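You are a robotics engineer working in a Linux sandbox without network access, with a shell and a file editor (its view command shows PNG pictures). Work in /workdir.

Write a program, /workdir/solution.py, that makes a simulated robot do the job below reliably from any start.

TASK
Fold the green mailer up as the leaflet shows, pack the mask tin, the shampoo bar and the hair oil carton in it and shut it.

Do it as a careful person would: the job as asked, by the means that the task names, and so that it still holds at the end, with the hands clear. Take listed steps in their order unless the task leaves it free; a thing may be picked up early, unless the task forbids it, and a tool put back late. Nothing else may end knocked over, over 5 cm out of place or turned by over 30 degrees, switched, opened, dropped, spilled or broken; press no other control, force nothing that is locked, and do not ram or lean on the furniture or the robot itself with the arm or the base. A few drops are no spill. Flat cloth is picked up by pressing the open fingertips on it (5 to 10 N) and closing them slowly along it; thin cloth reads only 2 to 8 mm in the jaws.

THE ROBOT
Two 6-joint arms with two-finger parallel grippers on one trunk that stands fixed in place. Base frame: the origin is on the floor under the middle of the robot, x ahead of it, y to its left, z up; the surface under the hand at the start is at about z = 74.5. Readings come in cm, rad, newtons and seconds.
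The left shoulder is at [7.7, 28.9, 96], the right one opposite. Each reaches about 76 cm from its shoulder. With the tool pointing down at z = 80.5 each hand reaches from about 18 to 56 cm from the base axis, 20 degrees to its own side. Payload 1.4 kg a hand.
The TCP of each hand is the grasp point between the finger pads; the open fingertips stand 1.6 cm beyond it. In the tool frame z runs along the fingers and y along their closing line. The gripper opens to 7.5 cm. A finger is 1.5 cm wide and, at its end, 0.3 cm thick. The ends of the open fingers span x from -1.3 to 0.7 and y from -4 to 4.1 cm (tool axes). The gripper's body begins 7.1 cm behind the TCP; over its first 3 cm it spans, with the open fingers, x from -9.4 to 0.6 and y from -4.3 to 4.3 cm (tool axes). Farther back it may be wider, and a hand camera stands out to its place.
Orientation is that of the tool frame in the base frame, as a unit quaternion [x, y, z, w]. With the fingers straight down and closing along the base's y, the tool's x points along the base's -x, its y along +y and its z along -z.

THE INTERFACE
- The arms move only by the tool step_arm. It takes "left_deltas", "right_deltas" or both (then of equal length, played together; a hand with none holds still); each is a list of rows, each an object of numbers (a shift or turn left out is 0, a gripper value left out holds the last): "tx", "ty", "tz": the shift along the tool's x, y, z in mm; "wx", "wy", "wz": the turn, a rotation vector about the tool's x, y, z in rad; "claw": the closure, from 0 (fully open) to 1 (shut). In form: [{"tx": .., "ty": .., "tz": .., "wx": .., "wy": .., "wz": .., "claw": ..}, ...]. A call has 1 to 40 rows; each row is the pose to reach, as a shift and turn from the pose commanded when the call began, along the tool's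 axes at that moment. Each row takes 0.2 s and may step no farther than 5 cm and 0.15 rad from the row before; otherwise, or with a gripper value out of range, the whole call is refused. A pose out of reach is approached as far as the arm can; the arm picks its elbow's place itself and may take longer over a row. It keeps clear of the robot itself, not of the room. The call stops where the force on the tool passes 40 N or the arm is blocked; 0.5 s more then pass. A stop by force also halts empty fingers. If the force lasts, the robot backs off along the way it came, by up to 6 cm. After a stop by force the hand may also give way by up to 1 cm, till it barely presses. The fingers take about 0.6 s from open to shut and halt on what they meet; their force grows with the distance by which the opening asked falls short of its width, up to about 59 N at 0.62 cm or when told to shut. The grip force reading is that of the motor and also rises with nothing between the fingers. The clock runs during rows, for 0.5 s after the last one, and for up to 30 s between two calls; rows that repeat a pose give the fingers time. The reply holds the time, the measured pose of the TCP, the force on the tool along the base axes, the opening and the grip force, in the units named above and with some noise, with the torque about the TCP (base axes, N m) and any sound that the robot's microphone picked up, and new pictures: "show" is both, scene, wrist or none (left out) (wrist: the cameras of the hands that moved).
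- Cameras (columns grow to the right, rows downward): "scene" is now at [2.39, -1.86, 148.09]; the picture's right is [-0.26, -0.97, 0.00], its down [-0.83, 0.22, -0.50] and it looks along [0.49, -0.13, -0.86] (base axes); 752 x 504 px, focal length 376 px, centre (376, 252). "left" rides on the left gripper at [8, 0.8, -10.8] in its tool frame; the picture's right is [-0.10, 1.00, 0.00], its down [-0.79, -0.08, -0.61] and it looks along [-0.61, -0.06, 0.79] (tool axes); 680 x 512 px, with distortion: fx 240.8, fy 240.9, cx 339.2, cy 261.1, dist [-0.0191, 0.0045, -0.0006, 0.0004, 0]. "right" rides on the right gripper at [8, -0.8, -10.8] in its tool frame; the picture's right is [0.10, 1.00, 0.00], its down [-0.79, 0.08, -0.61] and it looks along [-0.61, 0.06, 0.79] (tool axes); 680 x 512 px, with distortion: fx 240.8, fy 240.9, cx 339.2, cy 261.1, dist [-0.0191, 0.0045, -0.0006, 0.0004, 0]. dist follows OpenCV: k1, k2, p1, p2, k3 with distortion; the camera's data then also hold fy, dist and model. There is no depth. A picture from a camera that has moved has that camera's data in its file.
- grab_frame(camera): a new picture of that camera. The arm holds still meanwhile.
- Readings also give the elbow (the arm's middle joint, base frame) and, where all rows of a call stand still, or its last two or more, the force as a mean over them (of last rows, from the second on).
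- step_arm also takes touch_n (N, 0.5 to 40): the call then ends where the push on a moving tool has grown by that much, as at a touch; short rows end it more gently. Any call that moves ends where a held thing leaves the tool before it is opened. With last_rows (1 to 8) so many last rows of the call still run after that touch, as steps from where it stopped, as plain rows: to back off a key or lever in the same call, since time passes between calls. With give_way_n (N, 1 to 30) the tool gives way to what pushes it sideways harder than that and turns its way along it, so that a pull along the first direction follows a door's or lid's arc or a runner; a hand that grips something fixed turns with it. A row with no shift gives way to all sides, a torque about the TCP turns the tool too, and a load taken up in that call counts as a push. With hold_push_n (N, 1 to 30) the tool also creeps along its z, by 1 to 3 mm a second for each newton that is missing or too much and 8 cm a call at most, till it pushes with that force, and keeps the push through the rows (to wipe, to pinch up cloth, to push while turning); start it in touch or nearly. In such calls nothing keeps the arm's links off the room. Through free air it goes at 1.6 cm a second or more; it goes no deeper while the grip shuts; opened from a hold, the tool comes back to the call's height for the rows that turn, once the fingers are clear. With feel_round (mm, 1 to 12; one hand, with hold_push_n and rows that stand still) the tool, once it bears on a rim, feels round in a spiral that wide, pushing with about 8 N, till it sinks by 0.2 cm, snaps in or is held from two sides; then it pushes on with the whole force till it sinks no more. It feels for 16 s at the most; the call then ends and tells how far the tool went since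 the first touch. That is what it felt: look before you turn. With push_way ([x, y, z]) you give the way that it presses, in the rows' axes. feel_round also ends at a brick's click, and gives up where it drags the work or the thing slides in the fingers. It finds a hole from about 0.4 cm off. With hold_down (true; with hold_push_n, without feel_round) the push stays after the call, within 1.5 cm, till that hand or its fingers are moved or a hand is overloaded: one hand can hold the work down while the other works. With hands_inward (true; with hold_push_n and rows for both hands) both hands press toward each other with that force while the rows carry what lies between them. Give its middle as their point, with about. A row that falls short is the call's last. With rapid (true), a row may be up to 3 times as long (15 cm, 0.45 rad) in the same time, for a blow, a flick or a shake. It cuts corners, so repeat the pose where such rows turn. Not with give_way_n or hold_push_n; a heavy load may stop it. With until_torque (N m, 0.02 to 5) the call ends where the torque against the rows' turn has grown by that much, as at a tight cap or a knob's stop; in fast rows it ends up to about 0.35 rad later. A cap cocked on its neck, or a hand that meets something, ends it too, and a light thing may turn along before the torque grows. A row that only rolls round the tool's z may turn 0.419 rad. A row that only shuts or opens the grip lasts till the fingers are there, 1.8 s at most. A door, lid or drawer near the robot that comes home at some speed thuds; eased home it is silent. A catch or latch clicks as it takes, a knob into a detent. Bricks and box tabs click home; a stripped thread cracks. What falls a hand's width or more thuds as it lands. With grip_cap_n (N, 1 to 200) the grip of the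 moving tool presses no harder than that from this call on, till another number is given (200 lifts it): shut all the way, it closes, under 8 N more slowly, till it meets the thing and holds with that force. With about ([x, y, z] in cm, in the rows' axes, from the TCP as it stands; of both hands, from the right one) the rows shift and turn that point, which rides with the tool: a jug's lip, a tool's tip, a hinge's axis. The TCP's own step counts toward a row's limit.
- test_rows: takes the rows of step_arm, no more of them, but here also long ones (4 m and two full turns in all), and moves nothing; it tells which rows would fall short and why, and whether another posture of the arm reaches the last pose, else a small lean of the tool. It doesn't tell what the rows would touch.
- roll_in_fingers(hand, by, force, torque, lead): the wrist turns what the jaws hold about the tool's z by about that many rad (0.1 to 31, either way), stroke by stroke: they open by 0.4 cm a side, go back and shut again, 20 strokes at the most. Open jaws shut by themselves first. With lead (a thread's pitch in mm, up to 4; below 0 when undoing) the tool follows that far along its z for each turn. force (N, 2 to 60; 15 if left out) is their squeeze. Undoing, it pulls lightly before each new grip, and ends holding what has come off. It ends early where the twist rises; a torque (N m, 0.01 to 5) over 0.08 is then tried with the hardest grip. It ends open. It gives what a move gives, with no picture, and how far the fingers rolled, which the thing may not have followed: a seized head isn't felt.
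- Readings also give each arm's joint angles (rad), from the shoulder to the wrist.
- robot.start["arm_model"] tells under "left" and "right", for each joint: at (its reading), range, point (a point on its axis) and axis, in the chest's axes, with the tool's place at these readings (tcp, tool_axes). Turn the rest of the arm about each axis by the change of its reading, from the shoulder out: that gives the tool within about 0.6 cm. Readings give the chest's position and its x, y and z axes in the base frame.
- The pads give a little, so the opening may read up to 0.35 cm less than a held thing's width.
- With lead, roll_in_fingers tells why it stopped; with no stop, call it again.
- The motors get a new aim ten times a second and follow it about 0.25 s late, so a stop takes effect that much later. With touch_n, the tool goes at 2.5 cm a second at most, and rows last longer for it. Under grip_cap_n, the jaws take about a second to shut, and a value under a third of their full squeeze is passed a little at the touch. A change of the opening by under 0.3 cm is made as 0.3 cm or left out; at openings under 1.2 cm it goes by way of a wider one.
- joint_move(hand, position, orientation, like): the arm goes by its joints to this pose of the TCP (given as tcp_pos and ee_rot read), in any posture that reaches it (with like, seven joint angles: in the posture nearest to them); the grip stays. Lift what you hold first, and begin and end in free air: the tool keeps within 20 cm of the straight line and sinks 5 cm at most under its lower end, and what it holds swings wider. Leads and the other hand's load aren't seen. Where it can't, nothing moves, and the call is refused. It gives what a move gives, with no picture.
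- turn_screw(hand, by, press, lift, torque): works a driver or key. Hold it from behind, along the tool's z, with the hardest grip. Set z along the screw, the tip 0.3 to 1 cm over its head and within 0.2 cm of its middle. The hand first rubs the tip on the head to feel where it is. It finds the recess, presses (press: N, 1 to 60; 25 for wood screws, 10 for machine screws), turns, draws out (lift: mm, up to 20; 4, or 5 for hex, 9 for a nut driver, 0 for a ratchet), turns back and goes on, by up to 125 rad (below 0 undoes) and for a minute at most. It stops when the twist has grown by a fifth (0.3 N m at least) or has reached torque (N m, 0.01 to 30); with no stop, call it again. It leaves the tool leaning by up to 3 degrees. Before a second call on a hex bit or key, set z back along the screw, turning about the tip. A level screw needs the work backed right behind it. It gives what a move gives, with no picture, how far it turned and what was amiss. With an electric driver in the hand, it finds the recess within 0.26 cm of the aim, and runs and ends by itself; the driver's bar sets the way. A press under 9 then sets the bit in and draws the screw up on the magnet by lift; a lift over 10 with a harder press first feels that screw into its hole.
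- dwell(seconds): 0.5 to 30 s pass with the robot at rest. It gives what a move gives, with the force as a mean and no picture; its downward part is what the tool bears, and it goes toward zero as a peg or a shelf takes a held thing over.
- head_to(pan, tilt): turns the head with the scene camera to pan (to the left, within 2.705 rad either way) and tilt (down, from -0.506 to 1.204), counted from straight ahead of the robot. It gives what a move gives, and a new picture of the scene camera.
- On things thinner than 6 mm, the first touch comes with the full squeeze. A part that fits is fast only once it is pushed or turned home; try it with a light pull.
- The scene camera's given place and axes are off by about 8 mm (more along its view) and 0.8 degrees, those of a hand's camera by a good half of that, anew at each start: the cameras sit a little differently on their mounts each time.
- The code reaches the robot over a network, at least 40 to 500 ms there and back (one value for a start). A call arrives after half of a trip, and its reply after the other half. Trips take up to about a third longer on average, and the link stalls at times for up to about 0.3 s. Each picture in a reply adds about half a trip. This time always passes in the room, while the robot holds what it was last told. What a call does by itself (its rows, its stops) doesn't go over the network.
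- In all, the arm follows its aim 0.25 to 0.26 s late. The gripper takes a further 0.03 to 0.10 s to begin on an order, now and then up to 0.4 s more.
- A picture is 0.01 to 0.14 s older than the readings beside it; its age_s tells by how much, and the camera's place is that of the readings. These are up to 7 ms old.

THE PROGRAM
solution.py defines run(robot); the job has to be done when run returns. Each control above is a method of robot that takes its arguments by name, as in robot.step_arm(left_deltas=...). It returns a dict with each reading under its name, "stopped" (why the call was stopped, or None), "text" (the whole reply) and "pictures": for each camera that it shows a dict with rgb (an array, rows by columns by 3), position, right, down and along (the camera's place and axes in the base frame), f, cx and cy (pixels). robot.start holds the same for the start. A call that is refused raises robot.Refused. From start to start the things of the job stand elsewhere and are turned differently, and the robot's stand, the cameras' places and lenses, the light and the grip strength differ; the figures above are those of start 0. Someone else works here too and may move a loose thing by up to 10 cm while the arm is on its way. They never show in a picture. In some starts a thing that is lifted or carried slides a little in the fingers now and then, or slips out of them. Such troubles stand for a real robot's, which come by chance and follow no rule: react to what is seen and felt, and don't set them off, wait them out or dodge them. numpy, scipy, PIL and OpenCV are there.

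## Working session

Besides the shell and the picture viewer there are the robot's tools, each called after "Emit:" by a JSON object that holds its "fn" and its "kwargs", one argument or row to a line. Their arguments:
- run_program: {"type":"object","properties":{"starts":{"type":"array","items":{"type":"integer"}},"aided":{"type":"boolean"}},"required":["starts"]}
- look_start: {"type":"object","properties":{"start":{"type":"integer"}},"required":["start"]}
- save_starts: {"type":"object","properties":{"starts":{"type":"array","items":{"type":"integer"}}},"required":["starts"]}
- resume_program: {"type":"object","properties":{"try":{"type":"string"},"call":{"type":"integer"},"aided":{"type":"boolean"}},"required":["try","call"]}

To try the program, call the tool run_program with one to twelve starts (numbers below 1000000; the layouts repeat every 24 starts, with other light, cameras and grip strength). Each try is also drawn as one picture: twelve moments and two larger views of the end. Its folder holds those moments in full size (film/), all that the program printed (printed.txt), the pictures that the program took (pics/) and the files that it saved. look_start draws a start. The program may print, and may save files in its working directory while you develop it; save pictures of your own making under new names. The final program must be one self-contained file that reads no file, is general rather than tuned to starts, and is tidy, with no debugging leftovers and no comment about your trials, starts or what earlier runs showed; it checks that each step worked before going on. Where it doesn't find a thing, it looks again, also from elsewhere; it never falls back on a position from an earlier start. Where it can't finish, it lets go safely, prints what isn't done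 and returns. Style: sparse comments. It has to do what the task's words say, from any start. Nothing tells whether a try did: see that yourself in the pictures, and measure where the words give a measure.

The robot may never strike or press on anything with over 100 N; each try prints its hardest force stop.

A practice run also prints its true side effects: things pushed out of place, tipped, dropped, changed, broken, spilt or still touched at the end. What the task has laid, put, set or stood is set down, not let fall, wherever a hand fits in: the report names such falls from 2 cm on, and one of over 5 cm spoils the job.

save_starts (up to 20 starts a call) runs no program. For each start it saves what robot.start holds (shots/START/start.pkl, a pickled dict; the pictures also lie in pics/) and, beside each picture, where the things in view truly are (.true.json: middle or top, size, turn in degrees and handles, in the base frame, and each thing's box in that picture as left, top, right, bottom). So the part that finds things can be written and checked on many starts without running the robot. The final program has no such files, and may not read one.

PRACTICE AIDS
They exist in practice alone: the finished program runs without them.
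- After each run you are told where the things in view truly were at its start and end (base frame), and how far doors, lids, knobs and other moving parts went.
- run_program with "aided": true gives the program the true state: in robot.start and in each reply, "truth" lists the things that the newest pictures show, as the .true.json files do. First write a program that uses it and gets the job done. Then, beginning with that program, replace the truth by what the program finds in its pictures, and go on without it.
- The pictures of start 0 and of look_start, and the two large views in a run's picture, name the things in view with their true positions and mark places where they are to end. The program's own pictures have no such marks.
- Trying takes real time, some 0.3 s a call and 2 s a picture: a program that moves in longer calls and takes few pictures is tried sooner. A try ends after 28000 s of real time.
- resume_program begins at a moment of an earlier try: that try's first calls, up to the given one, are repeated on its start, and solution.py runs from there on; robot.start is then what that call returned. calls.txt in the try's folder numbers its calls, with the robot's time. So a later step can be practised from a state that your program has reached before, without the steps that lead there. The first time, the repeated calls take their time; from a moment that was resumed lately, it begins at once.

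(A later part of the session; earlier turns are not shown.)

Emit:
{"fn": "run_program", "kwargs": {
  "starts": [48,50,52,53,54,55,58,61,63,66,69,70],
  "aided": true
}}

```text
start 48: the program ran to its end; ended at 11 s after 11 calls; force stops 0; side effects: none; picture: runs/074_start48/film.png
truly, at the start (base frame, cm): green mailer middle [48.2, -8.5, 74.6], turned -40.0 degrees; mask tin middle [39.2, -44.5, 75.7], turned -125.0 degrees; green mailer inside top [48.5, -8.2, 74.8], turned -40.0 degrees; shampoo bar middle [41.8, 23.9, 75.5], turned -8.0 degrees; hair oil carton middle [67.3, 26.2, 75.6], turned 138.0 degrees; green mailer front wall middle [42.5, -15.2, 74.6], turned to 0.0 degrees (shut 90.0, open 0.0); green mailer left front ear middle [33.5, -7.4, 74.6], turned to -0.0 degrees (shut 90.0, open 0.0); green mailer right front ear middle [51.7, -22.9, 74.6], turned to -0.0 degrees (shut 90.0, open 0.0); green mailer left outer wall middle [38.3, -0.1, 74.6], turned to -0.0 degrees (shut 90.0, open 0.0); green mailer left wall top middle [35.6, 2.1, 74.6], turned to 0.0 degrees (shut 90.0, open 0.0); green mailer left inner wall middle [33.0, 4.4, 74.6], turned to 0.0 degrees (shut 90.0, open 0.0); green mailer right outer wall middle [58.1, -17.0, 74.6], turned to -0.0 degrees (shut 90.0, open 0.0); green mailer back wall middle [53.9, -1.8, 74.6], turned to -0.0 degrees (shut 90.0, open 0.0); green mailer left back ear middle [44.7, 5.8, 74.6], turned to 0.0 degrees (shut 90.0, open 0.0); green mailer right wall top middle [60.8, -19.2, 74.6], turned to 0.0 degrees (shut 90.0, open 0.0); green mailer right inner wall middle [63.4, -21.4, 74.6], turned to 0.0 degrees (shut 90.0, open 0.0)
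truly, at the end (base frame, cm): green mailer middle [48.2, -8.5, 74.6], turned -40.0 degrees; mask tin middle [39.2, -44.5, 75.7], turned -125.0 degrees; green mailer inside top [48.5, -8.2, 74.8], turned -40.0 degrees; shampoo bar middle [41.8, 23.9, 75.5], turned -8.0 degrees; hair oil carton middle [67.3, 26.2, 75.6], turned 138.0 degrees; green mailer front wall middle [42.5, -15.2, 74.6], turned to 0.0 degrees (shut 90.0, open 0.0); green mailer right front ear middle [51.7, -22.9, 74.6], turned to -0.0 degrees (shut 90.0, open 0.0); green mailer left front ear middle [33.5, -7.4, 74.6], turned to -0.0 degrees (shut 90.0, open 0.0); green mailer left inner wall middle [33.0, 4.4, 74.6], turned to 0.0 degrees (shut 90.0, open 0.0); green mailer left lid wing middle [51.1, 11.9, 74.6], turned to 0.0 degrees (shut 90.0, open 0.0); green mailer left back ear middle [44.7, 5.8, 74.6], turned to 0.0 degrees (shut 90.0, open 0.0); green mailer left wall top middle [35.6, 2.1, 74.6], turned to 0.0 degrees (shut 90.0, open 0.0); green mailer right outer wall middle [58.1, -17.0, 74.6], turned to -0.0 degrees (shut 90.0, open 0.0); green mailer right wall top middle [60.8, -19.2, 74.6], turned to 0.0 degrees (shut 90.0, open 0.0); green mailer left outer wall middle [38.3, -0.1, 74.6], turned to -0.0 degrees (shut 90.0, open 0.0); green mailer right inner wall middle [63.4, -21.4, 74.6], turned to 0.0 degrees (shut 90.0, open 0.0)
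truly, parts that move: green mailer front wall turns from 90 (shut) to 0 (open) degrees: 0 at the start, 0 to 0 on the way, 0 at the end; green mailer left front ear turns from 90 (shut) to 0 (open) degrees: -0 at the start, -0 to -0 on the way, -0 at the end; green mailer right front ear turns from 90 (shut) to 0 (open) degrees: -0 at the start, -0 to -0 on the way, -0 at the end; green mailer left outer wall turns from 90 (shut) to 0 (open) degrees: -0 at the start, -0 to -0 on the way, -0 at the end; green mailer left wall top turns from 90 (shut) to 0 (open) degrees: 0 at the start, 0 to 0 on the way, 0 at the end; green mailer left inner wall turns from 90 (shut) to 0 (open) degrees: 0 at the start, 0 to 0 on the way, 0 at the end; green mailer right outer wall turns from 90 (shut) to 0 (open) degrees: -0 at the start, -0 to -0 on the way, -0 at the end; green mailer back wall turns from 90 (shut) to 0 (open) degrees: -0 at the start, -0 to -0 on the way, -0 at the end

start 50: the program ran to its end; ended at 1327 s after 602 calls; force stops 1, the hardest at 40 N; side effects: none; picture: runs/074_start50/film.png
truly, at the start (base frame, cm): green mailer middle [40.9, 1.0, 74.6], turned -97.0 degrees; mask tin middle [43.0, -30.6, 75.7], turned 51.0 degrees; green mailer inside top [41.3, 1.0, 74.8], turned -97.0 degrees; shampoo bar middle [54.7, 24.4, 75.5], turned -137.0 degrees; hair oil carton middle [68.3, 25.6, 75.6], turned 74.0 degrees; green mailer right front ear middle [30.9, -9.9, 74.6], turned to -0.0 degrees (shut 90.0, open 0.0); green mailer right wall top middle [39.0, -15.4, 74.6], turned to 0.0 degrees (shut 90.0, open 0.0); green mailer right outer wall middle [39.4, -11.9, 74.6], turned to -0.0 degrees (shut 90.0, open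 0.0); green mailer right inner wall middle [38.6, -18.8, 74.6], turned to 0.0 degrees (shut 90.0, open 0.0); green mailer front wall middle [32.2, 2.0, 74.6], turned to 0.0 degrees (shut 90.0, open 0.0); green mailer right back ear middle [48.1, -11.9, 74.6], turned to 0.0 degrees (shut 90.0, open 0.0); green mailer back wall middle [49.6, 0.0, 74.6], turned to -0.0 degrees (shut 90.0, open 0.0); green mailer right lid wing middle [57.0, -12.0, 74.6], turned to 0.0 degrees (shut 90.0, open 0.0); green mailer left front ear middle [33.7, 13.9, 74.6], turned to -0.0 degrees (shut 90.0, open 0.0); green mailer left outer wall middle [42.4, 13.9, 74.6], turned to -0.0 degrees (shut 90.0, open 0.0); green mailer lid middle [58.2, -1.0, 74.6], turned to -0.0 degrees (shut 90.0, open 0.0)
truly, at the end (base frame, cm): green mailer right wall top middle [40.5, -11.9, 80.9], turned to 90.7 degrees (shut 90.0, open 0.0); green mailer left wall top middle [40.5, 7.2, 80.9], turned to 90.6 degrees (shut 90.0, open 0.0); green mailer right outer wall middle [40.5, -12.2, 77.8], turned to 89.6 degrees (shut 90.0, open 0.0); green mailer right lid wing middle [40.6, -10.9, 78.4], turned to 92.5 degrees (shut 90.0, open 0.0); green mailer right inner wall middle [40.5, -11.5, 77.8], turned to 88.7 degrees (shut 90.0, open 0.0); green mailer left outer wall middle [40.5, 7.5, 77.8], turned to 89.6 degrees (shut 90.0, open 0.0); green mailer left lid wing middle [40.6, 6.3, 78.4], turned to 90.9 degrees (shut 90.0, open 0.0); green mailer left inner wall middle [40.5, 6.8, 77.8], turned to 88.7 degrees (shut 90.0, open 0.0); green mailer lid middle [40.5, -2.3, 80.7], turned to 91.3 degrees (shut 90.0, open 0.0); green mailer front wall middle [34.8, -2.3, 77.8], turned to 89.2 degrees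 (shut 90.0, open 0.0); green mailer back wall middle [46.1, -2.3, 77.8], turned to 91.1 degrees (shut 90.0, open 0.0)
truly, parts that move: green mailer right front ear turns from 90 (shut) to 0 (open) degrees: -0 at the start, -0 to 164.2 on the way, 89.5 at the end; green mailer right wall top turns from 90 (shut) to 0 (open) degrees: 0 at the start, -0.1 to 98.1 on the way, 90.7 at the end; green mailer right outer wall turns from 90 (shut) to 0 (open) degrees: -0 at the start, -0 to 90.4 on the way, 89.6 at the end; green mailer right inner wall turns from 90 (shut) to 0 (open) degrees: 0 at the start, 0 to 104.9 on the way, 88.7 at the end; green mailer front wall turns from 90 (shut) to 0 (open) degrees: 0 at the start, 0 to 102.8 on the way, 89.2 at the end; green mailer right back ear turns from 90 (shut) to 0 (open) degrees: 0 at the start, -2 to 149.6 on the way, 89.5 at the end; green mailer back wall turns from 90 (shut) to 0 (open) degrees: -0 at the start, -0 to 135.5 on the way, 91.1 at the end; green mailer right lid wing turns from 90 (shut) to 0 (open) degrees: 0 at the start, 0 to 160.6 on the way, 92.5 at the end
Trying to bring the mailer to its place: stopped in row 7 (left hand): the force on the tool passed its limit at 40 N (the readings are from after the stop); the commanded pose is now the measured one.
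Trying to pack the shampoo bar: the shampoo bar has been moved.

start 52: the program ran to its end; ended at 1370 s after 580 calls; force stops 0; side effects: none; picture: runs/074_start52/film.png
truly, at the start (base frame, cm): green mailer middle [43.2, -0.1, 74.6], turned -104.0 degrees; mask tin middle [45.2, -34.3, 75.7], turned -46.0 degrees; green mailer inside top [43.6, -0.2, 74.8], turned -104.0 degrees; shampoo bar middle [49.0, 29.8, 75.5], turned -90.0 degrees; hair oil carton middle [61.8, 17.9, 75.6], turned -42.0 degrees; green mailer right front ear middle [31.9, -9.6, 74.6], turned to -0.0 degrees (shut 90.0, open 0.0); green mailer left front ear middle [37.8, 13.6, 74.6], turned to -0.0 degrees (shut 90.0, open 0.0); green mailer right wall top middle [39.2, -16.1, 74.6], turned to 0.0 degrees (shut 90.0, open 0.0); green mailer right outer wall middle [40.1, -12.7, 74.6], turned to -0.0 degrees (shut 90.0, open 0.0); green mailer right inner wall middle [38.4, -19.4, 74.6], turned to 0.0 degrees (shut 90.0, open 0.0); green mailer front wall middle [34.7, 2.0, 74.6], turned to 0.0 degrees (shut 90.0, open 0.0); green mailer left outer wall middle [46.4, 12.5, 74.6], turned to -0.0 degrees (shut 90.0, open 0.0); green mailer left wall top middle [47.3, 15.9, 74.6], turned to 0.0 degrees (shut 90.0, open 0.0); green mailer left inner wall middle [48.1, 19.2, 74.6], turned to 0.0 degrees (shut 90.0, open 0.0); green mailer right back ear middle [48.7, -13.9, 74.6], turned to 0.0 degrees (shut 90.0, open 0.0); green mailer left back ear middle [54.6, 9.4, 74.6], turned to 0.0 degrees (shut 90.0, open 0.0)
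truly, at the end (base frame, cm): green mailer left wall top middle [41.4, 10.4, 80.9], turned to 91.2 degrees (shut 90.0, open 0.0); green mailer right wall top middle [40.6, -8.7, 81.0], turned to 90.4 degrees (shut 90.0, open 0.0); green mailer left outer wall middle [41.4, 10.7, 77.8], turned to 89.6 degrees (shut 90.0, open 0.0); green mailer right outer wall middle [40.6, -9.0, 77.8], turned to 89.6 degrees (shut 90.0, open 0.0); green mailer left lid wing middle [41.4, 9.4, 78.4], turned to 93.0 degrees (shut 90.0, open 0.0); green mailer left inner wall middle [41.4, 10.0, 77.8], turned to 88.1 degrees (shut 90.0, open 0.0); green mailer right lid wing middle [40.7, -7.6, 78.4], turned to 94.8 degrees (shut 90.0, open 0.0); green mailer right inner wall middle [40.6, -8.3, 77.8], turned to 88.9 degrees (shut 90.0, open 0.0); green mailer lid middle [41.0, 0.9, 80.7], turned to 91.2 degrees (shut 90.0, open 0.0); green mailer front wall middle [35.3, 1.1, 77.8], turned to 89.2 degrees (shut 90.0, open 0.0); green mailer back wall middle [46.6, 0.6, 77.8], turned to 91.2 degrees (shut 90.0, open 0.0)
truly, parts that move: green mailer right front ear turns from 90 (shut) to 0 (open) degrees: -0 at the start, -0 to 157.4 on the way, 89.5 at the end; green mailer left front ear turns from 90 (shut) to 0 (open) degrees: -0 at the start, -0 to 159.8 on the way, 89.5 at the end; green mailer right wall top turns from 90 (shut) to 0 (open) degrees: 0 at the start, -0.2 to 98 on the way, 90.4 at the end; green mailer right outer wall turns from 90 (shut) to 0 (open) degrees: -0 at the start, -0 to 90.4 on the way, 89.6 at the end; green mailer right inner wall turns from 90 (shut) to 0 (open) degrees: 0 at the start, 0 to 107.9 on the way, 88.9 at the end; green mailer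 front wall turns from 90 (shut) to 0 (open) degrees: 0 at the start, 0 to 103.4 on the way, 89.2 at the end; green mailer left outer wall turns from 90 (shut) to 0 (open) degrees: -0 at the start, -0 to 90.4 on the way, 89.6 at the end; green mailer left wall top turns from 90 (shut) to 0 (open) degrees: 0 at the start, 0 to 98.4 on the way, 91.2 at the end

start 53: the program ran to its end; ended at 1501 s after 629 calls; force stops 0; side effects: none; picture: runs/074_start53/film.png
truly, at the start (base frame, cm): green mailer middle [49.5, -0.8, 74.6], turned 62.0 degrees; mask tin middle [36.8, -29.1, 75.7], turned 46.0 degrees; green mailer inside top [49.1, -0.6, 74.8], turned 62.0 degrees; shampoo bar middle [55.4, 28.6, 75.5], turned -99.0 degrees; hair oil carton middle [39.6, 31.1, 75.6], turned 40.0 degrees; green mailer left lid wing middle [28.9, -2.4, 74.6], turned to 0.0 degrees (shut 90.0, open 0.0); green mailer left back ear middle [36.3, -7.4, 74.6], turned to 0.0 degrees (shut 90.0, open 0.0); green mailer lid middle [34.0, 7.3, 74.6], turned to -0.0 degrees (shut 90.0, open 0.0); green mailer tuck flap middle [26.7, 11.1, 74.6], turned to -0.0 degrees (shut 90.0, open 0.0); green mailer left wall top middle [41.8, -15.4, 74.6], turned to 0.0 degrees (shut 90.0, open 0.0); green mailer left outer wall middle [43.5, -12.3, 74.6], turned to -0.0 degrees (shut 90.0, open 0.0); green mailer left inner wall middle [40.3, -18.4, 74.6], turned to 0.0 degrees (shut 90.0, open 0.0); green mailer back wall middle [41.7, 3.3, 74.6], turned to -0.0 degrees (shut 90.0, open 0.0); green mailer right lid wing middle [39.1, 17.1, 74.6], turned to 0.0 degrees (shut 90.0, open 0.0); green mailer left front ear middle [51.6, -15.4, 74.6], turned to -0.0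 degrees (shut 90.0, open 0.0); green mailer right back ear middle [47.4, 13.9, 74.6], turned to 0.0 degrees (shut 90.0, open 0.0)
truly, at the end (base frame, cm): green mailer left wall top middle [41.9, 12.8, 81.0], turned to 89.4 degrees (shut 90.0, open 0.0); green mailer left outer wall middle [41.9, 13.2, 77.8], turned to 89.6 degrees (shut 90.0, open 0.0); green mailer left lid wing middle [42.0, 11.9, 78.4], turned to 93.2 degrees (shut 90.0, open 0.0); green mailer left inner wall middle [41.9, 12.5, 77.9], turned to 89.9 degrees (shut 90.0, open 0.0); green mailer lid middle [41.9, 3.3, 80.7], turned to 91.2 degrees (shut 90.0, open 0.0); green mailer right wall top middle [41.8, -6.2, 81.0], turned to 90.4 degrees (shut 90.0, open 0.0); green mailer front wall middle [36.2, 3.3, 77.8], turned to 89.2 degrees (shut 90.0, open 0.0); green mailer right outer wall middle [41.8, -6.5, 77.8], turned to 89.6 degrees (shut 90.0, open 0.0); green mailer right inner wall middle [41.8, -5.8, 77.8], turned to 89.0 degrees (shut 90.0, open 0.0); green mailer right lid wing middle [41.9, -5.1, 78.4], turned to 95.7 degrees (shut 90.0, open 0.0); green mailer back wall middle [47.5, 3.3, 77.8], turned to 91.2 degrees (shut 90.0, open 0.0)
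truly, parts that move: green mailer left lid wing turns from 90 (shut) to 0 (open) degrees: 0 at the start, -0.1 to 157.1 on the way, 93.2 at the end; green mailer left back ear turns from 90 (shut) to 0 (open) degrees: 0 at the start, -1.4 to 145.2 on the way, 89.5 at the end; green mailer lid turns from 90 (shut) to 0 (open) degrees: -0 at the start, -10.8 to 91.3 on the way, 91.2 at the end; green mailer tuck flap turns from 90 (shut) to 0 (open) degrees: -0 at the start, -0 to 132 on the way, 88.3 at the end; green mailer left wall top turns from 90 (shut) to 0 (open) degrees: 0 at the start, 0 to 98 on the way, 89.4 at the end; green mailer left outer wall turns from 90 (shut) to 0 (open) degrees: -0 at the start, -0 to 90.4 on the way, 89.6 at the end; green mailer left inner wall turns from 90 (shut) to 0 (open) degrees: 0 at the start, 0 to 108.7 on the way, 89.9 at the end; green mailer back wall turns from 90 (shut) to 0 (open) degrees: -0 at the start, -0 to 135 on the way, 91.2 at the end
Trying to lift the front wall: the front wall has not risen.

start 54: the program ran to its end; ended at 1380 s after 571 calls; force stops 0; side effects: none; picture: runs/074_start54/film.png
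truly, at the start (base frame, cm): green mailer middle [44.0, -8.5, 74.6], turned -1.0 degrees; mask tin middle [52.8, -29.9, 75.7], turned -41.0 degrees; green mailer inside top [44.0, -8.1, 74.8], turned -1.0 degrees; shampoo bar middle [34.7, 27.6, 75.5], turned -108.0 degrees; hair oil carton middle [59.1, 24.8, 75.6], turned -105.0 degrees; green mailer left outer wall middle [31.0, -8.4, 74.6], turned to -0.0 degrees (shut 90.0, open 0.0); green mailer left wall top middle [27.5, -8.3, 74.6], turned to 0.0 degrees (shut 90.0, open 0.0); green mailer left front ear middle [31.9, -17.0, 74.6], turned to -0.0 degrees (shut 90.0, open 0.0); green mailer left inner wall middle [24.0, -8.3, 74.6], turned to 0.0 degrees (shut 90.0, open 0.0); green mailer left back ear middle [32.0, 0.3, 74.6], turned to 0.0 degrees (shut 90.0, open 0.0); green mailer front wall middle [43.9, -17.3, 74.6], turned to 0.0 degrees (shut 90.0, open 0.0); green mailer left lid wing middle [33.1, 9.1, 74.6], turned to 0.0 degrees (shut 90.0, open 0.0); green mailer back wall middle [44.0, 0.3, 74.6], turned to -0.0 degrees (shut 90.0, open 0.0); green mailer lid middle [44.1, 9.0, 74.6], turned to -0.0 degrees (shut 90.0, open 0.0); green mailer tuck flap middle [44.2, 17.2, 74.6], turned to -0.0 degrees (shut 90.0, open 0.0); green mailer right front ear middle [55.9, -17.3, 74.6], turned to -0.0 degrees (shut 90.0, open 0.0)
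truly, at the end (base frame, cm): green mailer left wall top middle [40.0, 9.1, 81.0], turned to 90.2 degrees (shut 90.0, open 0.0); green mailer right wall top middle [40.5, -10.0, 81.0], turned to 90.0 degrees (shut 90.0, open 0.0); green mailer left outer wall middle [40.0, 9.4, 77.8], turned to 89.6 degrees (shut 90.0, open 0.0); green mailer left lid wing middle [40.1, 8.0, 78.4], turned to 95.2 degrees (shut 90.0, open 0.0); green mailer left inner wall middle [40.0, 8.7, 77.8], turned to 89.1 degrees (shut 90.0, open 0.0); green mailer right outer wall middle [40.5, -10.3, 77.8], turned to 89.6 degrees (shut 90.0, open 0.0); green mailer right lid wing middle [40.5, -9.1, 78.4], turned to 92.0 degrees (shut 90.0, open 0.0); green mailer right inner wall middle [40.4, -9.6, 77.9], turned to 89.4 degrees (shut 90.0, open 0.0); green mailer lid middle [40.3, -0.4, 80.7], turned to 91.2 degrees (shut 90.0, open 0.0); green mailer front wall middle [34.5, -0.6, 77.8], turned to 89.2 degrees (shut 90.0, open 0.0); green mailer back wall middle [45.8, -0.3, 77.8], turned to 91.2 degrees (shut 90.0, open 0.0)
truly, parts that move: green mailer left outer wall turns from 90 (shut) to 0 (open) degrees: -0 at the start, -0 to 90.4 on the way, 89.6 at the end; green mailer left wall top turns from 90 (shut) to 0 (open) degrees: 0 at the start, 0 to 98 on the way, 90.2 at the end; green mailer left front ear turns from 90 (shut) to 0 (open) degrees: -0 at the start, -0 to 159.4 on the way, 89.5 at the end; green mailer left inner wall turns from 90 (shut) to 0 (open) degrees: 0 at the start, 0 to 108.1 on the way, 89.1 at the end; green mailer left back ear turns from 90 (shut) to 0 (open) degrees: 0 at the start, -2.1 to 146.7 on the way, 89.5 at the end; green mailer front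 wall turns from 90 (shut) to 0 (open) degrees: 0 at the start, 0 to 102.6 on the way, 89.2 at the end; green mailer left lid wing turns from 90 (shut) to 0 (open) degrees: 0 at the start, 0 to 160.2 on the way, 95.2 at the end; green mailer back wall turns from 90 (shut) to 0 (open) degrees: -0 at the start, -0 to 135.5 on the way, 91.2 at the end
Trying to pack the shampoo bar: the shampoo bar has been moved.

start 55: the program ran to its end; ended at 1363 s after 592 calls; force stops 0; side effects: none; picture: runs/074_start55/film.png
truly, at the start (base frame, cm): green mailer middle [50.3, -3.6, 74.6], turned 113.0 degrees; mask tin middle [41.7, -31.3, 75.7], turned -110.0 degrees; green mailer inside top [49.9, -3.8, 74.8], turned 113.0 degrees; shampoo bar middle [62.3, 19.4, 75.5], turned -100.0 degrees; hair oil carton middle [33.7, 21.5, 75.6], turned 160.0 degrees; green mailer lid middle [34.2, -10.3, 74.6], turned to -0.0 degrees (shut 90.0, open 0.0); green mailer tuck flap middle [26.6, -13.5, 74.6], turned to -0.0 degrees (shut 90.0, open 0.0); green mailer left lid wing middle [38.4, -20.5, 74.6], turned to 0.0 degrees (shut 90.0, open 0.0); green mailer back wall middle [42.2, -7.0, 74.6], turned to -0.0 degrees (shut 90.0, open 0.0); green mailer right lid wing middle [29.9, -0.2, 74.6], turned to 0.0 degrees (shut 90.0, open 0.0); green mailer left back ear middle [46.9, -18.0, 74.6], turned to 0.0 degrees (shut 90.0, open 0.0); green mailer right back ear middle [37.7, 4.1, 74.6], turned to 0.0 degrees (shut 90.0, open 0.0); green mailer right inner wall middle [42.6, 14.8, 74.6], turned to 0.0 degrees (shut 90.0, open 0.0); green mailer right wall top middle [44.0, 11.6, 74.6], turned to 0.0 degrees (shut 90.0, open 0.0); green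 mailer right outer wall middle [45.3, 8.4, 74.6], turned to -0.0 degrees (shut 90.0, open 0.0); green mailer left outer wall middle [55.3, -15.6, 74.6], turned to -0.0 degrees (shut 90.0, open 0.0)
truly, at the end (base frame, cm): green mailer left wall top middle [40.9, 11.6, 80.9], turned to 90.5 degrees (shut 90.0, open 0.0); green mailer right wall top middle [40.6, -7.4, 81.0], turned to 90.1 degrees (shut 90.0, open 0.0); green mailer left outer wall middle [40.9, 12.0, 77.8], turned to 89.6 degrees (shut 90.0, open 0.0); green mailer left lid wing middle [41.0, 10.8, 78.4], turned to 89.2 degrees (shut 90.0, open 0.0); green mailer right outer wall middle [40.6, -7.7, 77.8], turned to 89.6 degrees (shut 90.0, open 0.0); green mailer left inner wall middle [40.9, 11.3, 77.8], turned to 88.8 degrees (shut 90.0, open 0.0); green mailer right lid wing middle [40.7, -6.4, 78.4], turned to 94.8 degrees (shut 90.0, open 0.0); green mailer right inner wall middle [40.6, -7.0, 77.9], turned to 89.3 degrees (shut 90.0, open 0.0); green mailer lid middle [40.8, 2.1, 80.7], turned to 91.2 degrees (shut 90.0, open 0.0); green mailer front wall middle [35.1, 2.2, 77.8], turned to 89.2 degrees (shut 90.0, open 0.0)
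truly, parts that move: green mailer lid turns from 90 (shut) to 0 (open) degrees: -0 at the start, -9.8 to 91.3 on the way, 91.2 at the end; green mailer tuck flap turns from 90 (shut) to 0 (open) degrees: -0 at the start, -0.4 to 133 on the way, 88.4 at the end; green mailer left lid wing turns from 90 (shut) to 0 (open) degrees: 0 at the start, 0 to 158 on the way, 89.2 at the end; green mailer back wall turns from 90 (shut) to 0 (open) degrees: -0 at the start, -0 to 135.2 on the way, 91.2 at the end; green mailer right lid wing turns from 90 (shut) to 0 (open) degrees: 0 at the start, 0 to 160.5 on the way, 94.8 at the end; green mailer left back ear turns from 90 (shut) to 0 (open) degrees: 0 at the start, -1.6 to 146.1 on the way, 89.5 at the end; green mailer right back ear turns from 90 (shut) to 0 (open) degrees: 0 at the start, -1.6 to 149.9 on the way, 89.5 at the end; green mailer right inner wall turns from 90 (shut) to 0 (open) degrees: 0 at the start, 0 to 107.4 on the way, 89.3 at the end
Trying to lift the front wall: the front wall has not risen.

start 58: the program ran to its end; ended at 1365 s after 571 calls; force stops 0; side effects: none; picture: runs/074_start58/film.png
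truly, at the start (base frame, cm): green mailer middle [48.7, 2.7, 74.6], turned -45.0 degrees; mask tin middle [45.8, -24.9, 75.7], turned 92.0 degrees; green mailer inside top [49.0, 3.0, 74.8], turned -45.0 degrees; shampoo bar middle [46.2, 29.9, 75.5], turned 6.0 degrees; hair oil carton middle [37.8, 32.1, 75.6], turned 8.0 degrees; green mailer left inner wall middle [34.8, 16.9, 74.6], turned to 0.0 degrees (shut 90.0, open 0.0); green mailer left wall top middle [37.2, 14.5, 74.6], turned to 0.0 degrees (shut 90.0, open 0.0); green mailer left front ear middle [34.1, 5.2, 74.6], turned to -0.0 degrees (shut 90.0, open 0.0); green mailer front wall middle [42.5, -3.4, 74.6], turned to 0.0 degrees (shut 90.0, open 0.0); green mailer left outer wall middle [39.6, 12.0, 74.6], turned to -0.0 degrees (shut 90.0, open 0.0); green mailer left back ear middle [46.5, 17.3, 74.6], turned to 0.0 degrees (shut 90.0, open 0.0); green mailer left lid wing middle [53.4, 22.8, 74.6], turned to 0.0 degrees (shut 90.0, open 0.0); green mailer right front ear middle [51.0, -11.9, 74.6], turned to -0.0 degrees (shut 90.0, open 0.0); green mailer back wall middle [55.0, 8.9, 74.6], turned to -0.0 degrees (shut 90.0, open 0.0); green mailer right outer wall middle [57.8, -6.5, 74.6], turned to -0.0 degrees (shut 90.0, open 0.0); green mailer lid middle [61.2, 15.0, 74.6], turned to -0.0 degrees (shut 90.0, open 0.0)
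truly, at the end (base frame, cm): green mailer right wall top middle [40.5, -11.6, 81.0], turned to 89.9 degrees (shut 90.0, open 0.0); green mailer left wall top middle [41.0, 7.5, 80.9], turned to 90.4 degrees (shut 90.0, open 0.0); green mailer right outer wall middle [40.5, -11.9, 77.8], turned to 89.6 degrees (shut 90.0, open 0.0); green mailer right lid wing middle [40.6, -10.5, 78.4], turned to 95.8 degrees (shut 90.0, open 0.0); green mailer right inner wall middle [40.5, -11.2, 77.9], turned to 89.5 degrees (shut 90.0, open 0.0); green mailer left outer wall middle [41.1, 7.8, 77.8], turned to 89.6 degrees (shut 90.0, open 0.0); green mailer left lid wing middle [41.1, 6.7, 78.4], turned to 89.0 degrees (shut 90.0, open 0.0); green mailer left inner wall middle [41.0, 7.1, 77.8], turned to 88.9 degrees (shut 90.0, open 0.0); green mailer lid middle [40.8, -2.1, 80.7], turned to 91.3 degrees (shut 90.0, open 0.0); green mailer front wall middle [35.1, -1.9, 77.8], turned to 89.3 degrees (shut 90.0, open 0.0); green mailer back wall middle [46.4, -2.2, 77.8], turned to 91.1 degrees (shut 90.0, open 0.0)
truly, parts that move: green mailer left inner wall turns from 90 (shut) to 0 (open) degrees: 0 at the start, 0 to 104 on the way, 88.9 at the end; green mailer left wall top turns from 90 (shut) to 0 (open) degrees: 0 at the start, 0 to 98.1 on the way, 90.4 at the end; green mailer left front ear turns from 90 (shut) to 0 (open) degrees: -0 at the start, -0 to 159.5 on the way, 89.5 at the end; green mailer front wall turns from 90 (shut) to 0 (open) degrees: 0 at the start, -0.2 to 103.6 on the way, 89.3 at the end; green mailer left outer wall turns from 90 (shut) to 0 (open) degrees: -0 at the start, -0 to 90.4 on the way, 89.6 at the end; green mailer left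 back ear turns from 90 (shut) to 0 (open) degrees: 0 at the start, -1.4 to 145.3 on the way, 89.5 at the end; green mailer left lid wing turns from 90 (shut) to 0 (open) degrees: 0 at the start, 0 to 154.9 on the way, 89 at the end; green mailer right front ear turns from 90 (shut) to 0 (open) degrees: -0 at the start, -0 to 159 on the way, 89.5 at the end

start 61: the program ran to its end; ended at 1235 s after 551 calls; force stops 0; side effects: none; picture: runs/074_start61/film.png
truly, at the start (base frame, cm): green mailer middle [38.9, -7.1, 74.6], turned -90.0 degrees; mask tin middle [38.2, -43.1, 75.7], turned 57.0 degrees; green mailer inside top [39.3, -7.1, 74.8], turned -90.0 degrees; shampoo bar middle [55.9, 18.4, 75.5], turned -15.0 degrees; hair oil carton middle [60.5, 10.7, 75.6], turned 95.0 degrees; green mailer right front ear middle [30.2, -19.0, 74.6], turned to -0.0 degrees (shut 90.0, open 0.0); green mailer right outer wall middle [38.8, -20.1, 74.6], turned to -0.0 degrees (shut 90.0, open 0.0); green mailer right wall top middle [38.8, -23.6, 74.6], turned to 0.0 degrees (shut 90.0, open 0.0); green mailer front wall middle [30.1, -7.0, 74.6], turned to 0.0 degrees (shut 90.0, open 0.0); green mailer right inner wall middle [38.7, -27.0, 74.6], turned to 0.0 degrees (shut 90.0, open 0.0); green mailer right back ear middle [47.5, -19.2, 74.6], turned to 0.0 degrees (shut 90.0, open 0.0); green mailer back wall middle [47.7, -7.2, 74.6], turned to -0.0 degrees (shut 90.0, open 0.0); green mailer left front ear middle [30.4, 5.0, 74.6], turned to -0.0 degrees (shut 90.0, open 0.0); green mailer left outer wall middle [39.0, 5.9, 74.6], turned to -0.0 degrees (shut 90.0, open 0.0); green mailer left inner wall middle [39.1, 12.8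, 74.6], turned to 0.0 degrees (shut 90.0, open 0.0); green mailer right lid wing middle [56.3, -18.3, 74.6], turned to 0.0 degrees (shut 90.0, open 0.0)
truly, at the end (base frame, cm): green mailer left wall top middle [41.4, 10.5, 80.9], turned to 90.5 degrees (shut 90.0, open 0.0); green mailer right wall top middle [41.2, -8.6, 81.0], turned to 90.2 degrees (shut 90.0, open 0.0); green mailer left outer wall middle [41.4, 10.8, 77.8], turned to 89.6 degrees (shut 90.0, open 0.0); green mailer right outer wall middle [41.2, -8.9, 77.8], turned to 89.6 degrees (shut 90.0, open 0.0); green mailer left lid wing middle [41.4, 9.7, 78.4], turned to 90.2 degrees (shut 90.0, open 0.0); green mailer left inner wall middle [41.4, 10.1, 77.8], turned to 88.8 degrees (shut 90.0, open 0.0); green mailer right lid wing middle [41.3, -7.5, 78.4], turned to 95.4 degrees (shut 90.0, open 0.0); green mailer right inner wall middle [41.2, -8.2, 77.8], turned to 89.1 degrees (shut 90.0, open 0.0); green mailer lid middle [41.3, 1.0, 80.7], turned to 91.2 degrees (shut 90.0, open 0.0); green mailer front wall middle [35.6, 1.0, 77.8], turned to 89.2 degrees (shut 90.0, open 0.0); green mailer back wall middle [46.8, 0.9, 77.8], turned to 91.2 degrees (shut 90.0, open 0.0)
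truly, parts that move: green mailer right front ear turns from 90 (shut) to 0 (open) degrees: -0 at the start, -0 to 157.7 on the way, 89.5 at the end; green mailer right outer wall turns from 90 (shut) to 0 (open) degrees: -0 at the start, -0 to 90.4 on the way, 89.6 at the end; green mailer right wall top turns from 90 (shut) to 0 (open) degrees: 0 at the start, -0.1 to 98 on the way, 90.2 at the end; green mailer front wall turns from 90 (shut) to 0 (open) degrees: 0 at the start, 0 to 103.6 on the way, 89.2 at the end; green mailer right inner wall turns from 90 (shut) to 0 (open) degrees: 0 at the start, 0 to 108.9 on the way, 89.1 at the end; green mailer right back ear turns from 90 (shut) to 0 (open) degrees: 0 at the start, -2 to 149.8 on the way, 89.5 at the end; green mailer back wall turns from 90 (shut) to 0 (open) degrees: -0 at the start, -0 to 135.4 on the way, 91.2 at the end; green mailer left front ear turns from 90 (shut) to 0 (open) degrees: -0 at the start, -0 to 158.9 on the way, 89.5 at the end

start 63: the program ran to its end; ended at 1318 s after 594 calls; force stops 0; side effects: none; picture: runs/074_start63/film.png
truly, at the start (base frame, cm): green mailer middle [48.5, 4.2, 74.6], turned -62.0 degrees; mask tin middle [47.4, -20.6, 75.7], turned -39.0 degrees; green mailer inside top [48.8, 4.4, 74.8], turned -62.0 degrees; shampoo bar middle [48.9, 31.9, 75.5], turned 123.0 degrees; hair oil carton middle [69.4, 33.8, 75.6], turned 67.0 degrees; green mailer front wall middle [40.7, 0.1, 74.6], turned to 0.0 degrees (shut 90.0, open 0.0); green mailer right front ear middle [46.4, -10.5, 74.6], turned to -0.0 degrees (shut 90.0, open 0.0); green mailer left front ear middle [35.2, 10.8, 74.6], turned to -0.0 degrees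 (shut 90.0, open 0.0); green mailer right outer wall middle [54.5, -7.3, 74.6], turned to -0.0 degrees (shut 90.0, open 0.0); green mailer left outer wall middle [42.4, 15.7, 74.6], turned to -0.0 degrees (shut 90.0, open 0.0); green mailer right wall top middle [56.1, -10.4, 74.6], turned to 0.0 degrees (shut 90.0, open 0.0); green mailer left wall top middle [40.8, 18.8, 74.6], turned to 0.0 degrees (shut 90.0, open 0.0); green mailer right inner wall middle [57.7, -13.5, 74.6], turned to 0.0 degrees (shut 90.0, open 0.0); green mailer left inner wall middle [39.2, 21.8, 74.6], turned to 0.0 degrees (shut 90.0, open 0.0); green mailer back wall middle [56.3, 8.3, 74.6], turned to -0.0 degrees (shut 90.0, open 0.0); green mailer right back ear middle [61.7, -2.4, 74.6], turned to 0.0 degrees (shut 90.0, open 0.0)
truly, at the end (base frame, cm): green mailer left wall top middle [44.0, 12.7, 81.0], turned to 89.2 degrees (shut 90.0, open 0.0); green mailer left outer wall middle [44.0, 13.1, 77.8], turned to 89.6 degrees (shut 90.0, open 0.0); green mailer left lid wing middle [44.0, 11.9, 78.4], turned to 91.2 degrees (shut 90.0, open 0.0); green mailer left inner wall middle [44.0, 12.4, 77.9], turned to 90.1 degrees (shut 90.0, open 0.0); green mailer right wall top middle [43.4, -6.3, 81.0], turned to 89.7 degrees (shut 90.0, open 0.0); green mailer lid middle [43.7, 3.2, 80.7], turned to 91.2 degrees (shut 90.0, open 0.0); green mailer front wall middle [38.0, 3.4, 77.8], turned to 89.2 degrees (shut 90.0, open 0.0); green mailer right outer wall middle [43.4, -6.6, 77.8], turned to 89.6 degrees (shut 90.0, open 0.0); green mailer right inner wall middle [43.4, -5.9, 77.9], turned to 89.6 degrees (shut 90.0, open 0.0); green mailer right lid wing middle [43.5,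 -5.3, 78.4], turned to 93.1 degrees (shut 90.0, open 0.0); green mailer back wall middle [49.3, 3.1, 77.8], turned to 91.2 degrees (shut 90.0, open 0.0)
truly, parts that move: green mailer front wall turns from 90 (shut) to 0 (open) degrees: 0 at the start, 0 to 103.5 on the way, 89.2 at the end; green mailer right front ear turns from 90 (shut) to 0 (open) degrees: -0 at the start, -0 to 160.4 on the way, 89.5 at the end; green mailer left front ear turns from 90 (shut) to 0 (open) degrees: -0 at the start, -0 to 158.4 on the way, 89.5 at the end; green mailer right outer wall turns from 90 (shut) to 0 (open) degrees: -0 at the start, -0 to 90.4 on the way, 89.6 at the end; green mailer left outer wall turns from 90 (shut) to 0 (open) degrees: -0 at the start, -0.5 to 90.4 on the way, 89.6 at the end; green mailer right wall top turns from 90 (shut) to 0 (open) degrees: 0 at the start, 0 to 98.2 on the way, 89.7 at the end; green mailer left wall top turns from 90 (shut) to 0 (open) degrees: 0 at the start, 0 to 98 on the way, 89.2 at the end; green mailer right inner wall turns from 90 (shut) to 0 (open) degrees: 0 at the start, 0 to 107.7 on the way, 89.6 at the end
Trying to set the mask tin aside: the mask tin has been moved.

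start 66: the program ran to its end; ended at 1352 s after 544 calls; force stops 1, the hardest at 40 N; side effects: none; picture: runs/074_start66/film.png
truly, at the start (base frame, cm): green mailer middle [36.6, 0.9, 74.6], turned -93.0 degrees; mask tin middle [44.4, -32.9, 75.7], turned -174.0 degrees; green mailer inside top [37.0, 0.9, 74.8], turned -93.0 degrees; shampoo bar middle [26.8, 30.7, 75.5], turned -121.0 degrees; hair oil carton middle [56.6, 23.7, 75.6], turned 123.0 degrees; green mailer left front ear middle [28.5, 13.3, 74.6], turned to -0.0 degrees (shut 90.0, open 0.0); green mailer left outer wall middle [37.2, 13.9, 74.6], turned to -0.0 degrees (shut 90.0, open 0.0); green mailer left wall top middle [37.4, 17.4, 74.6], turned to 0.0 degrees (shut 90.0, open 0.0); green mailer left inner wall middle [37.6, 20.8, 74.6], turned to 0.0 degrees (shut 90.0, open 0.0); green mailer front wall middle [27.8, 1.4, 74.6], turned to 0.0 degrees (shut 90.0, open 0.0); green mailer right front ear middle [27.3, -10.6, 74.6], turned to -0.0 degrees (shut 90.0, open 0.0); green mailer left back ear middle [45.9, 12.4, 74.6], turned to 0.0 degrees (shut 90.0, open 0.0); green mailer right outer wall middle [35.9, -12.1, 74.6], turned to -0.0 degrees (shut 90.0, open 0.0); green mailer right wall top middle [35.7, -15.6, 74.6], turned to 0.0 degrees (shut 90.0, open 0.0); green mailer right inner wall middle [35.6, -19.0, 74.6], turned to 0.0 degrees (shut 90.0, open 0.0); green mailer back wall middle [45.4, 0.5, 74.6], turned to -0.0 degrees (shut 90.0, open 0.0)
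truly, at the end (base frame, cm): green mailer middle [40.1, -0.5, 74.6], turned -92.0 degrees; mask tin middle [46.9, -43.9, 75.7], turned -11.0 degrees; green mailer inside top [40.5, -0.5, 74.8], turned -92.0 degrees; shampoo bar middle [26.8, 30.7, 75.5], turned -121.0 degrees; hair oil carton middle [61.1, 23.2, 75.6], turned 83.0 degrees; green mailer right lid wing middle [45.5, -11.7, 86.5], turned to 0.1 degrees (shut 90.0, open 0.0); green mailer right inner wall middle [39.5, -15.6, 79.5], turned to 53.2 degrees (shut 90.0, open 0.0); green mailer left lid wing middle [46.4, 10.3, 86.5], turned to 0.0 degrees (shut 90.0, open 0.0); green mailer left wall top middle [40.5, 9.1, 81.0], turned to 90.0 degrees (shut 90.0, open 0.0); green mailer right wall top middle [39.5, -16.6, 76.3], turned to 46.8 degrees (shut 90.0, open 0.0); green mailer right front ear middle [36.6, -10.1, 77.6], turned to 84.1 degrees (shut 90.0, open 0.0); green mailer tuck flap middle [46.1, -0.7, 94.7], turned to -0.6 degrees (shut 90.0, open 0.0); green mailer left outer wall middle [40.5, 9.4, 77.8], turned to 89.6 degrees (shut 90.0, open 0.0); green mailer right outer wall middle [39.6, -13.4, 75.3], turned to 12.4 degrees (shut 90.0, open 0.0); green mailer left inner wall middle [40.5, 8.7, 77.9], turned to 89.4 degrees (shut 90.0, open 0.0); green mailer right back ear middle [42.9, -10.2, 77.7], turned to 86.7 degrees (shut 90.0, open 0.0)
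truly, parts that move: green mailer left front ear turns from 90 (shut) to 0 (open) degrees: -0 at the start, -0 to 160.6 on the way, 89.5 at the end; green mailer left outer wall turns from 90 (shut) to 0 (open) degrees: -0 at the start, -0 to 90.4 on the way, 89.6 at the end; green mailer left wall top turns from 90 (shut) to 0 (open) degrees: 0 at the start, 0 to 98 on the way, 90 at the end; green mailer left inner wall turns from 90 (shut) to 0 (open) degrees: 0 at the start, 0 to 105.9 on the way, 89.4 at the end; green mailer front wall turns from 90 (shut) to 0 (open) degrees: 0 at the start, -0.8 to 103.1 on the way, 90.7 at the end; green mailer right front ear turns from 90 (shut) to 0 (open) degrees: -0 at the start, -0 to 156.5 on the way, 84.1 at the end; green mailer left back ear turns from 90 (shut) to 0 (open) degrees: 0 at the start, -1.7 to 145.1 on the way, 89.5 at the end; green mailer right outer wall turns from 90 (shut) to 0 (open) degrees: -0 at the start, -0 to 90.4 on the way, 12.4 at the end
Trying to lift the front wall: the front wall has not risen.
Trying to roll a side wall in: stopped in row 6 (right hand): the force on the tool passed its limit at 40 N (the readings are from after the stop); the commanded pose is now the measured one.
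Trying to roll a side wall in: the tabs have not clicked into their slots.
Trying to roll a side wall in: the tabs have not clicked into their slots.
Trying to roll a side wall in: the tabs have not clicked into their slots.

start 69: the program ran to its end; ended at 1331 s after 610 calls; force stops 0; side effects: none; picture: runs/074_start69/film.png
truly, at the start (base frame, cm): green mailer middle [38.9, 7.0, 74.6], turned -94.0 degrees; mask tin middle [52.3, -25.5, 75.7], turned -134.0 degrees; green mailer inside top [39.3, 7.0, 74.8], turned -94.0 degrees; shampoo bar middle [51.9, 30.2, 75.5], turned 41.0 degrees; hair oil carton middle [57.6, 23.5, 75.6], turned 82.0 degrees; green mailer right front ear middle [29.4, -4.4, 74.6], turned to -0.0 degrees (shut 90.0, open 0.0); green mailer right outer wall middle [38.0, -6.0, 74.6], turned to -0.0 degrees (shut 90.0, open 0.0); green mailer right wall top middle [37.8, -9.5, 74.6], turned to 0.0 degrees (shut 90.0, open 0.0); green mailer front wall middle [30.1, 7.6, 74.6], turned to 0.0 degrees (shut 90.0, open 0.0); green mailer right inner wall middle [37.6, -12.9, 74.6], turned to 0.0 degrees (shut 90.0, open 0.0); green mailer right back ear middle [46.7, -5.5, 74.6], turned to 0.0 degrees (shut 90.0, open 0.0); green mailer back wall middle [47.7, 6.4, 74.6], turned to -0.0 degrees (shut 90.0, open 0.0); green mailer left front ear middle [31.0, 19.5, 74.6], turned to -0.0 degrees (shut 90.0, open 0.0); green mailer left outer wall middle [39.7, 20.0, 74.6], turned to -0.0 degrees (shut 90.0, open 0.0); green mailer right lid wing middle [55.6, -5.2, 74.6], turned to 0.0 degrees (shut 90.0, open 0.0); green mailer left inner wall middle [40.2, 26.9, 74.6], turned to 0.0 degrees (shut 90.0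, open 0.0)
truly, at the end (base frame, cm): green mailer left wall top middle [41.9, 9.7, 81.0], turned to 90.3 degrees (shut 90.0, open 0.0); green mailer right wall top middle [42.9, -9.3, 80.9], turned to 90.6 degrees (shut 90.0, open 0.0); green mailer left outer wall middle [41.9, 10.0, 77.8], turned to 89.6 degrees (shut 90.0, open 0.0); green mailer left lid wing middle [42.1, 8.8, 78.4], turned to 91.5 degrees (shut 90.0, open 0.0); green mailer left inner wall middle [42.0, 9.3, 77.8], turned to 89.0 degrees (shut 90.0, open 0.0); green mailer right outer wall middle [42.9, -9.7, 77.8], turned to 89.6 degrees (shut 90.0, open 0.0); green mailer right lid wing middle [42.9, -8.5, 78.4], turned to 90.3 degrees (shut 90.0, open 0.0); green mailer right inner wall middle [42.9, -8.9, 77.8], turned to 88.7 degrees (shut 90.0, open 0.0); green mailer lid middle [42.5, 0.2, 80.7], turned to 91.3 degrees (shut 90.0, open 0.0); green mailer front wall middle [36.7, -0.1, 77.8], turned to 89.3 degrees (shut 90.0, open 0.0); green mailer back wall middle [48.0, 0.5, 77.8], turned to 91.1 degrees (shut 90.0, open 0.0)
truly, parts that move: green mailer right front ear turns from 90 (shut) to 0 (open) degrees: -0 at the start, -0 to 158.3 on the way, 89.5 at the end; green mailer right outer wall turns from 90 (shut) to 0 (open) degrees: -0 at the start, -0 to 90.4 on the way, 89.6 at the end; green mailer right wall top turns from 90 (shut) to 0 (open) degrees: 0 at the start, -0.2 to 99.1 on the way, 90.6 at the end; green mailer front wall turns from 90 (shut) to 0 (open) degrees: 0 at the start, -0.9 to 104.1 on the way, 89.3 at the end; green mailer right inner wall turns from 90 (shut) to 0 (open) degrees: 0 at the start, 0 to 106.3 on the way, 88.7 at the end; green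 mailer right back ear turns from 90 (shut) to 0 (open) degrees: 0 at the start, -1.2 to 146.5 on the way, 89.5 at the end; green mailer back wall turns from 90 (shut) to 0 (open) degrees: -0 at the start, -0 to 134.9 on the way, 91.1 at the end; green mailer left front ear turns from 90 (shut) to 0 (open) degrees: -0 at the start, -0 to 156.4 on the way, 89.5 at the end
Trying to lift the front wall: the front wall has not risen.

start 70: the program ran to its end; ended at 1453 s after 584 calls; force stops 0; side effects: none; picture: runs/074_start70/film.png
truly, at the start (base frame, cm): green mailer middle [45.8, -5.0, 74.6], turned -76.0 degrees; mask tin middle [59.1, -42.6, 75.7], turned -19.0 degrees; green mailer inside top [46.2, -4.9, 74.8], turned -76.0 degrees; shampoo bar middle [41.6, 26.6, 75.5], turned 74.0 degrees; hair oil carton middle [54.2, 17.8, 75.6], turned -41.0 degrees; green mailer front wall middle [37.3, -7.2, 74.6], turned to 0.0 degrees (shut 90.0, open 0.0); green mailer right front ear middle [40.4, -18.8, 74.6], turned to -0.0 degrees (shut 90.0, open 0.0); green mailer left front ear middle [34.4, 4.5, 74.6], turned to -0.0 degrees (shut 90.0, open 0.0); green mailer right outer wall middle [49.0, -17.6, 74.6], turned to -0.0 degrees (shut 90.0, open 0.0); green mailer right wall top middle [49.9, -20.9, 74.6], turned to 0.0 degrees (shut 90.0, open 0.0); green mailer right inner wall middle [50.8, -24.3, 74.6], turned to 0.0 degrees (shut 90.0, open 0.0); green mailer left outer wall middle [42.6, 7.6, 74.6], turned to -0.0 degrees (shut 90.0, open 0.0); green mailer back wall middle [54.3, -2.8, 74.6], turned to -0.0 degrees (shut 90.0, open 0.0); green mailer left wall top middle [41.7, 11.0, 74.6], turned to 0.0 degrees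 (shut 90.0, open 0.0); green mailer right back ear middle [57.2, -14.4, 74.6], turned to 0.0 degrees (shut 90.0, open 0.0); green mailer left inner wall middle [40.8, 14.3, 74.6], turned to 0.0 degrees (shut 90.0, open 0.0)
truly, at the end (base frame, cm): green mailer left wall top middle [41.7, 10.9, 80.9], turned to 90.5 degrees (shut 90.0, open 0.0); green mailer right wall top middle [42.8, -8.1, 81.0], turned to 90.4 degrees (shut 90.0, open 0.0); green mailer left outer wall middle [41.7, 11.2, 77.8], turned to 89.6 degrees (shut 90.0, open 0.0); green mailer left lid wing middle [41.8, 9.9, 78.4], turned to 93.0 degrees (shut 90.0, open 0.0); green mailer left inner wall middle [41.7, 10.5, 77.8], turned to 88.9 degrees (shut 90.0, open 0.0); green mailer right outer wall middle [42.8, -8.5, 77.8], turned to 89.6 degrees (shut 90.0, open 0.0); green mailer right lid wing middle [42.8, -7.4, 78.4], turned to 89.0 degrees (shut 90.0, open 0.0); green mailer right inner wall middle [42.7, -7.8, 77.8], turned to 89.0 degrees (shut 90.0, open 0.0); green mailer lid middle [42.3, 1.4, 80.7], turned to 91.2 degrees (shut 90.0, open 0.0); green mailer front wall middle [36.5, 1.0, 77.8], turned to 89.2 degrees (shut 90.0, open 0.0)
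truly, parts that move: green mailer front wall turns from 90 (shut) to 0 (open) degrees: 0 at the start, -0.9 to 103.2 on the way, 89.2 at the end; green mailer right front ear turns from 90 (shut) to 0 (open) degrees: -0 at the start, -0 to 156.5 on the way, 89.5 at the end; green mailer left front ear turns from 90 (shut) to 0 (open) degrees: -0 at the start, -0 to 160 on the way, 89.5 at the end; green mailer right outer wall turns from 90 (shut) to 0 (open) degrees: -0 at the start, -0 to 90.4 on the way, 89.6 at the end; green mailer right wall top turns from 90 (shut) to 0 (open) degrees: 0 at the start, -0.2 to 98.7 on the way, 90.4 at the end; green mailer right inner wall turns from 90 (shut) to 0 (open) degrees: 0 at the start, 0 to 105.5 on the way, 89 at the end; green mailer left outer wall turns from 90 (shut) to 0 (open) degrees: -0 at the start, -0 to 90.4 on the way, 89.6 at the end; green mailer back wall turns from 90 (shut) to 0 (open) degrees: -0 at the start, -0 to 135.7 on the way, 91.2 at the end
Trying to lift the front wall: the front wall has not risen.
```

```bash
cd /workdir && cp -r dev bak/dev_074 && ./sm 074 | cut -c1-220
```

```text
start48: 0 steps; FAILED 10.3 ['guarded:2192', 'get_ready:1899'] Trouble('the flat mailer is not to be seen');
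start50: 22 steps; STOP 229.7 call 134 slide_blank:1203>drag:1173 stopped in row 7 (left hand): the force on the tool passed its limit at 40 N (the readings;TROUBLE stopped in row 7 (left hand): the force on the tool pas
start52: 22 steps; STOP 1157.9 call 490 logged:2164>fold_wing:1817 stopped in row 21 (right hand): the held thing left the tool; the commanded pose is now th;FINISHED 1368.5 580;
start53: 24 steps; TROUBLE the front wall has not risen ['lift_front_wall:1274']; NOT INSIDE hair oil carton rec 45;VISION FAIL hair oil carton rec 45 3 [44.5 5.5] [43.32 4.57 75.9 ] tilt 0;STOP 1283.2 call 538 logged:21
start54: 21 steps; TROUBLE the shampoo bar has been moved ['pack:1785', 'carry:1704', 'confirm_thing:1695']; NOT INSIDE hair oil carton rec 38;STOP 1229.8 call 502 logged:2164>fold_wing:1817 stopped in row 22 (left hand)
start55: 22 steps; TROUBLE the front wall has not risen ['lift_front_wall:1274'];STOP 1162.4 call 501 logged:2164>fold_wing:1817 stopped in row 21 (right hand): the held thing left the tool; the commanded pose is now th;
start58: 21 steps; STOP 1149.1 call 479 logged:2164>fold_wing:1817 stopped in row 21 (right hand): the held thing left the tool; the commanded pose is now th;STOP 1217.1 call 501 logged:2164>fold_wing:1817 stopped in row
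start61: 21 steps; STOP 1036.1 call 461 logged:2164>fold_wing:1817 stopped in row 21 (right hand): the held thing left the tool; the commanded pose is now th;FINISHED 1233.8 551;
start63: 23 steps; TROUBLE the mask tin has been moved ['set_aside:1774', 'carry:1704', 'confirm_thing:1695'];FINISHED 1317.7 594;
start66: 19 steps; TROUBLE the front wall has not risen ['lift_front_wall:1274'];STOP 957.3 call 385 fold_side:1542>lock_side:1519 stopped in row 6 (right hand): the force on the tool passed its limit at 40 N (the readin
start69: 23 steps; TROUBLE the front wall has not risen ['lift_front_wall:1274'];STOP 1195.3 call 540 logged:2164>fold_wing:1817 stopped in row 21 (left hand): the held thing left the tool; the commanded pose is now the;
start70: 22 steps; TROUBLE the front wall has not risen ['lift_front_wall:1274'];FINISHED 1451.8 584;
```

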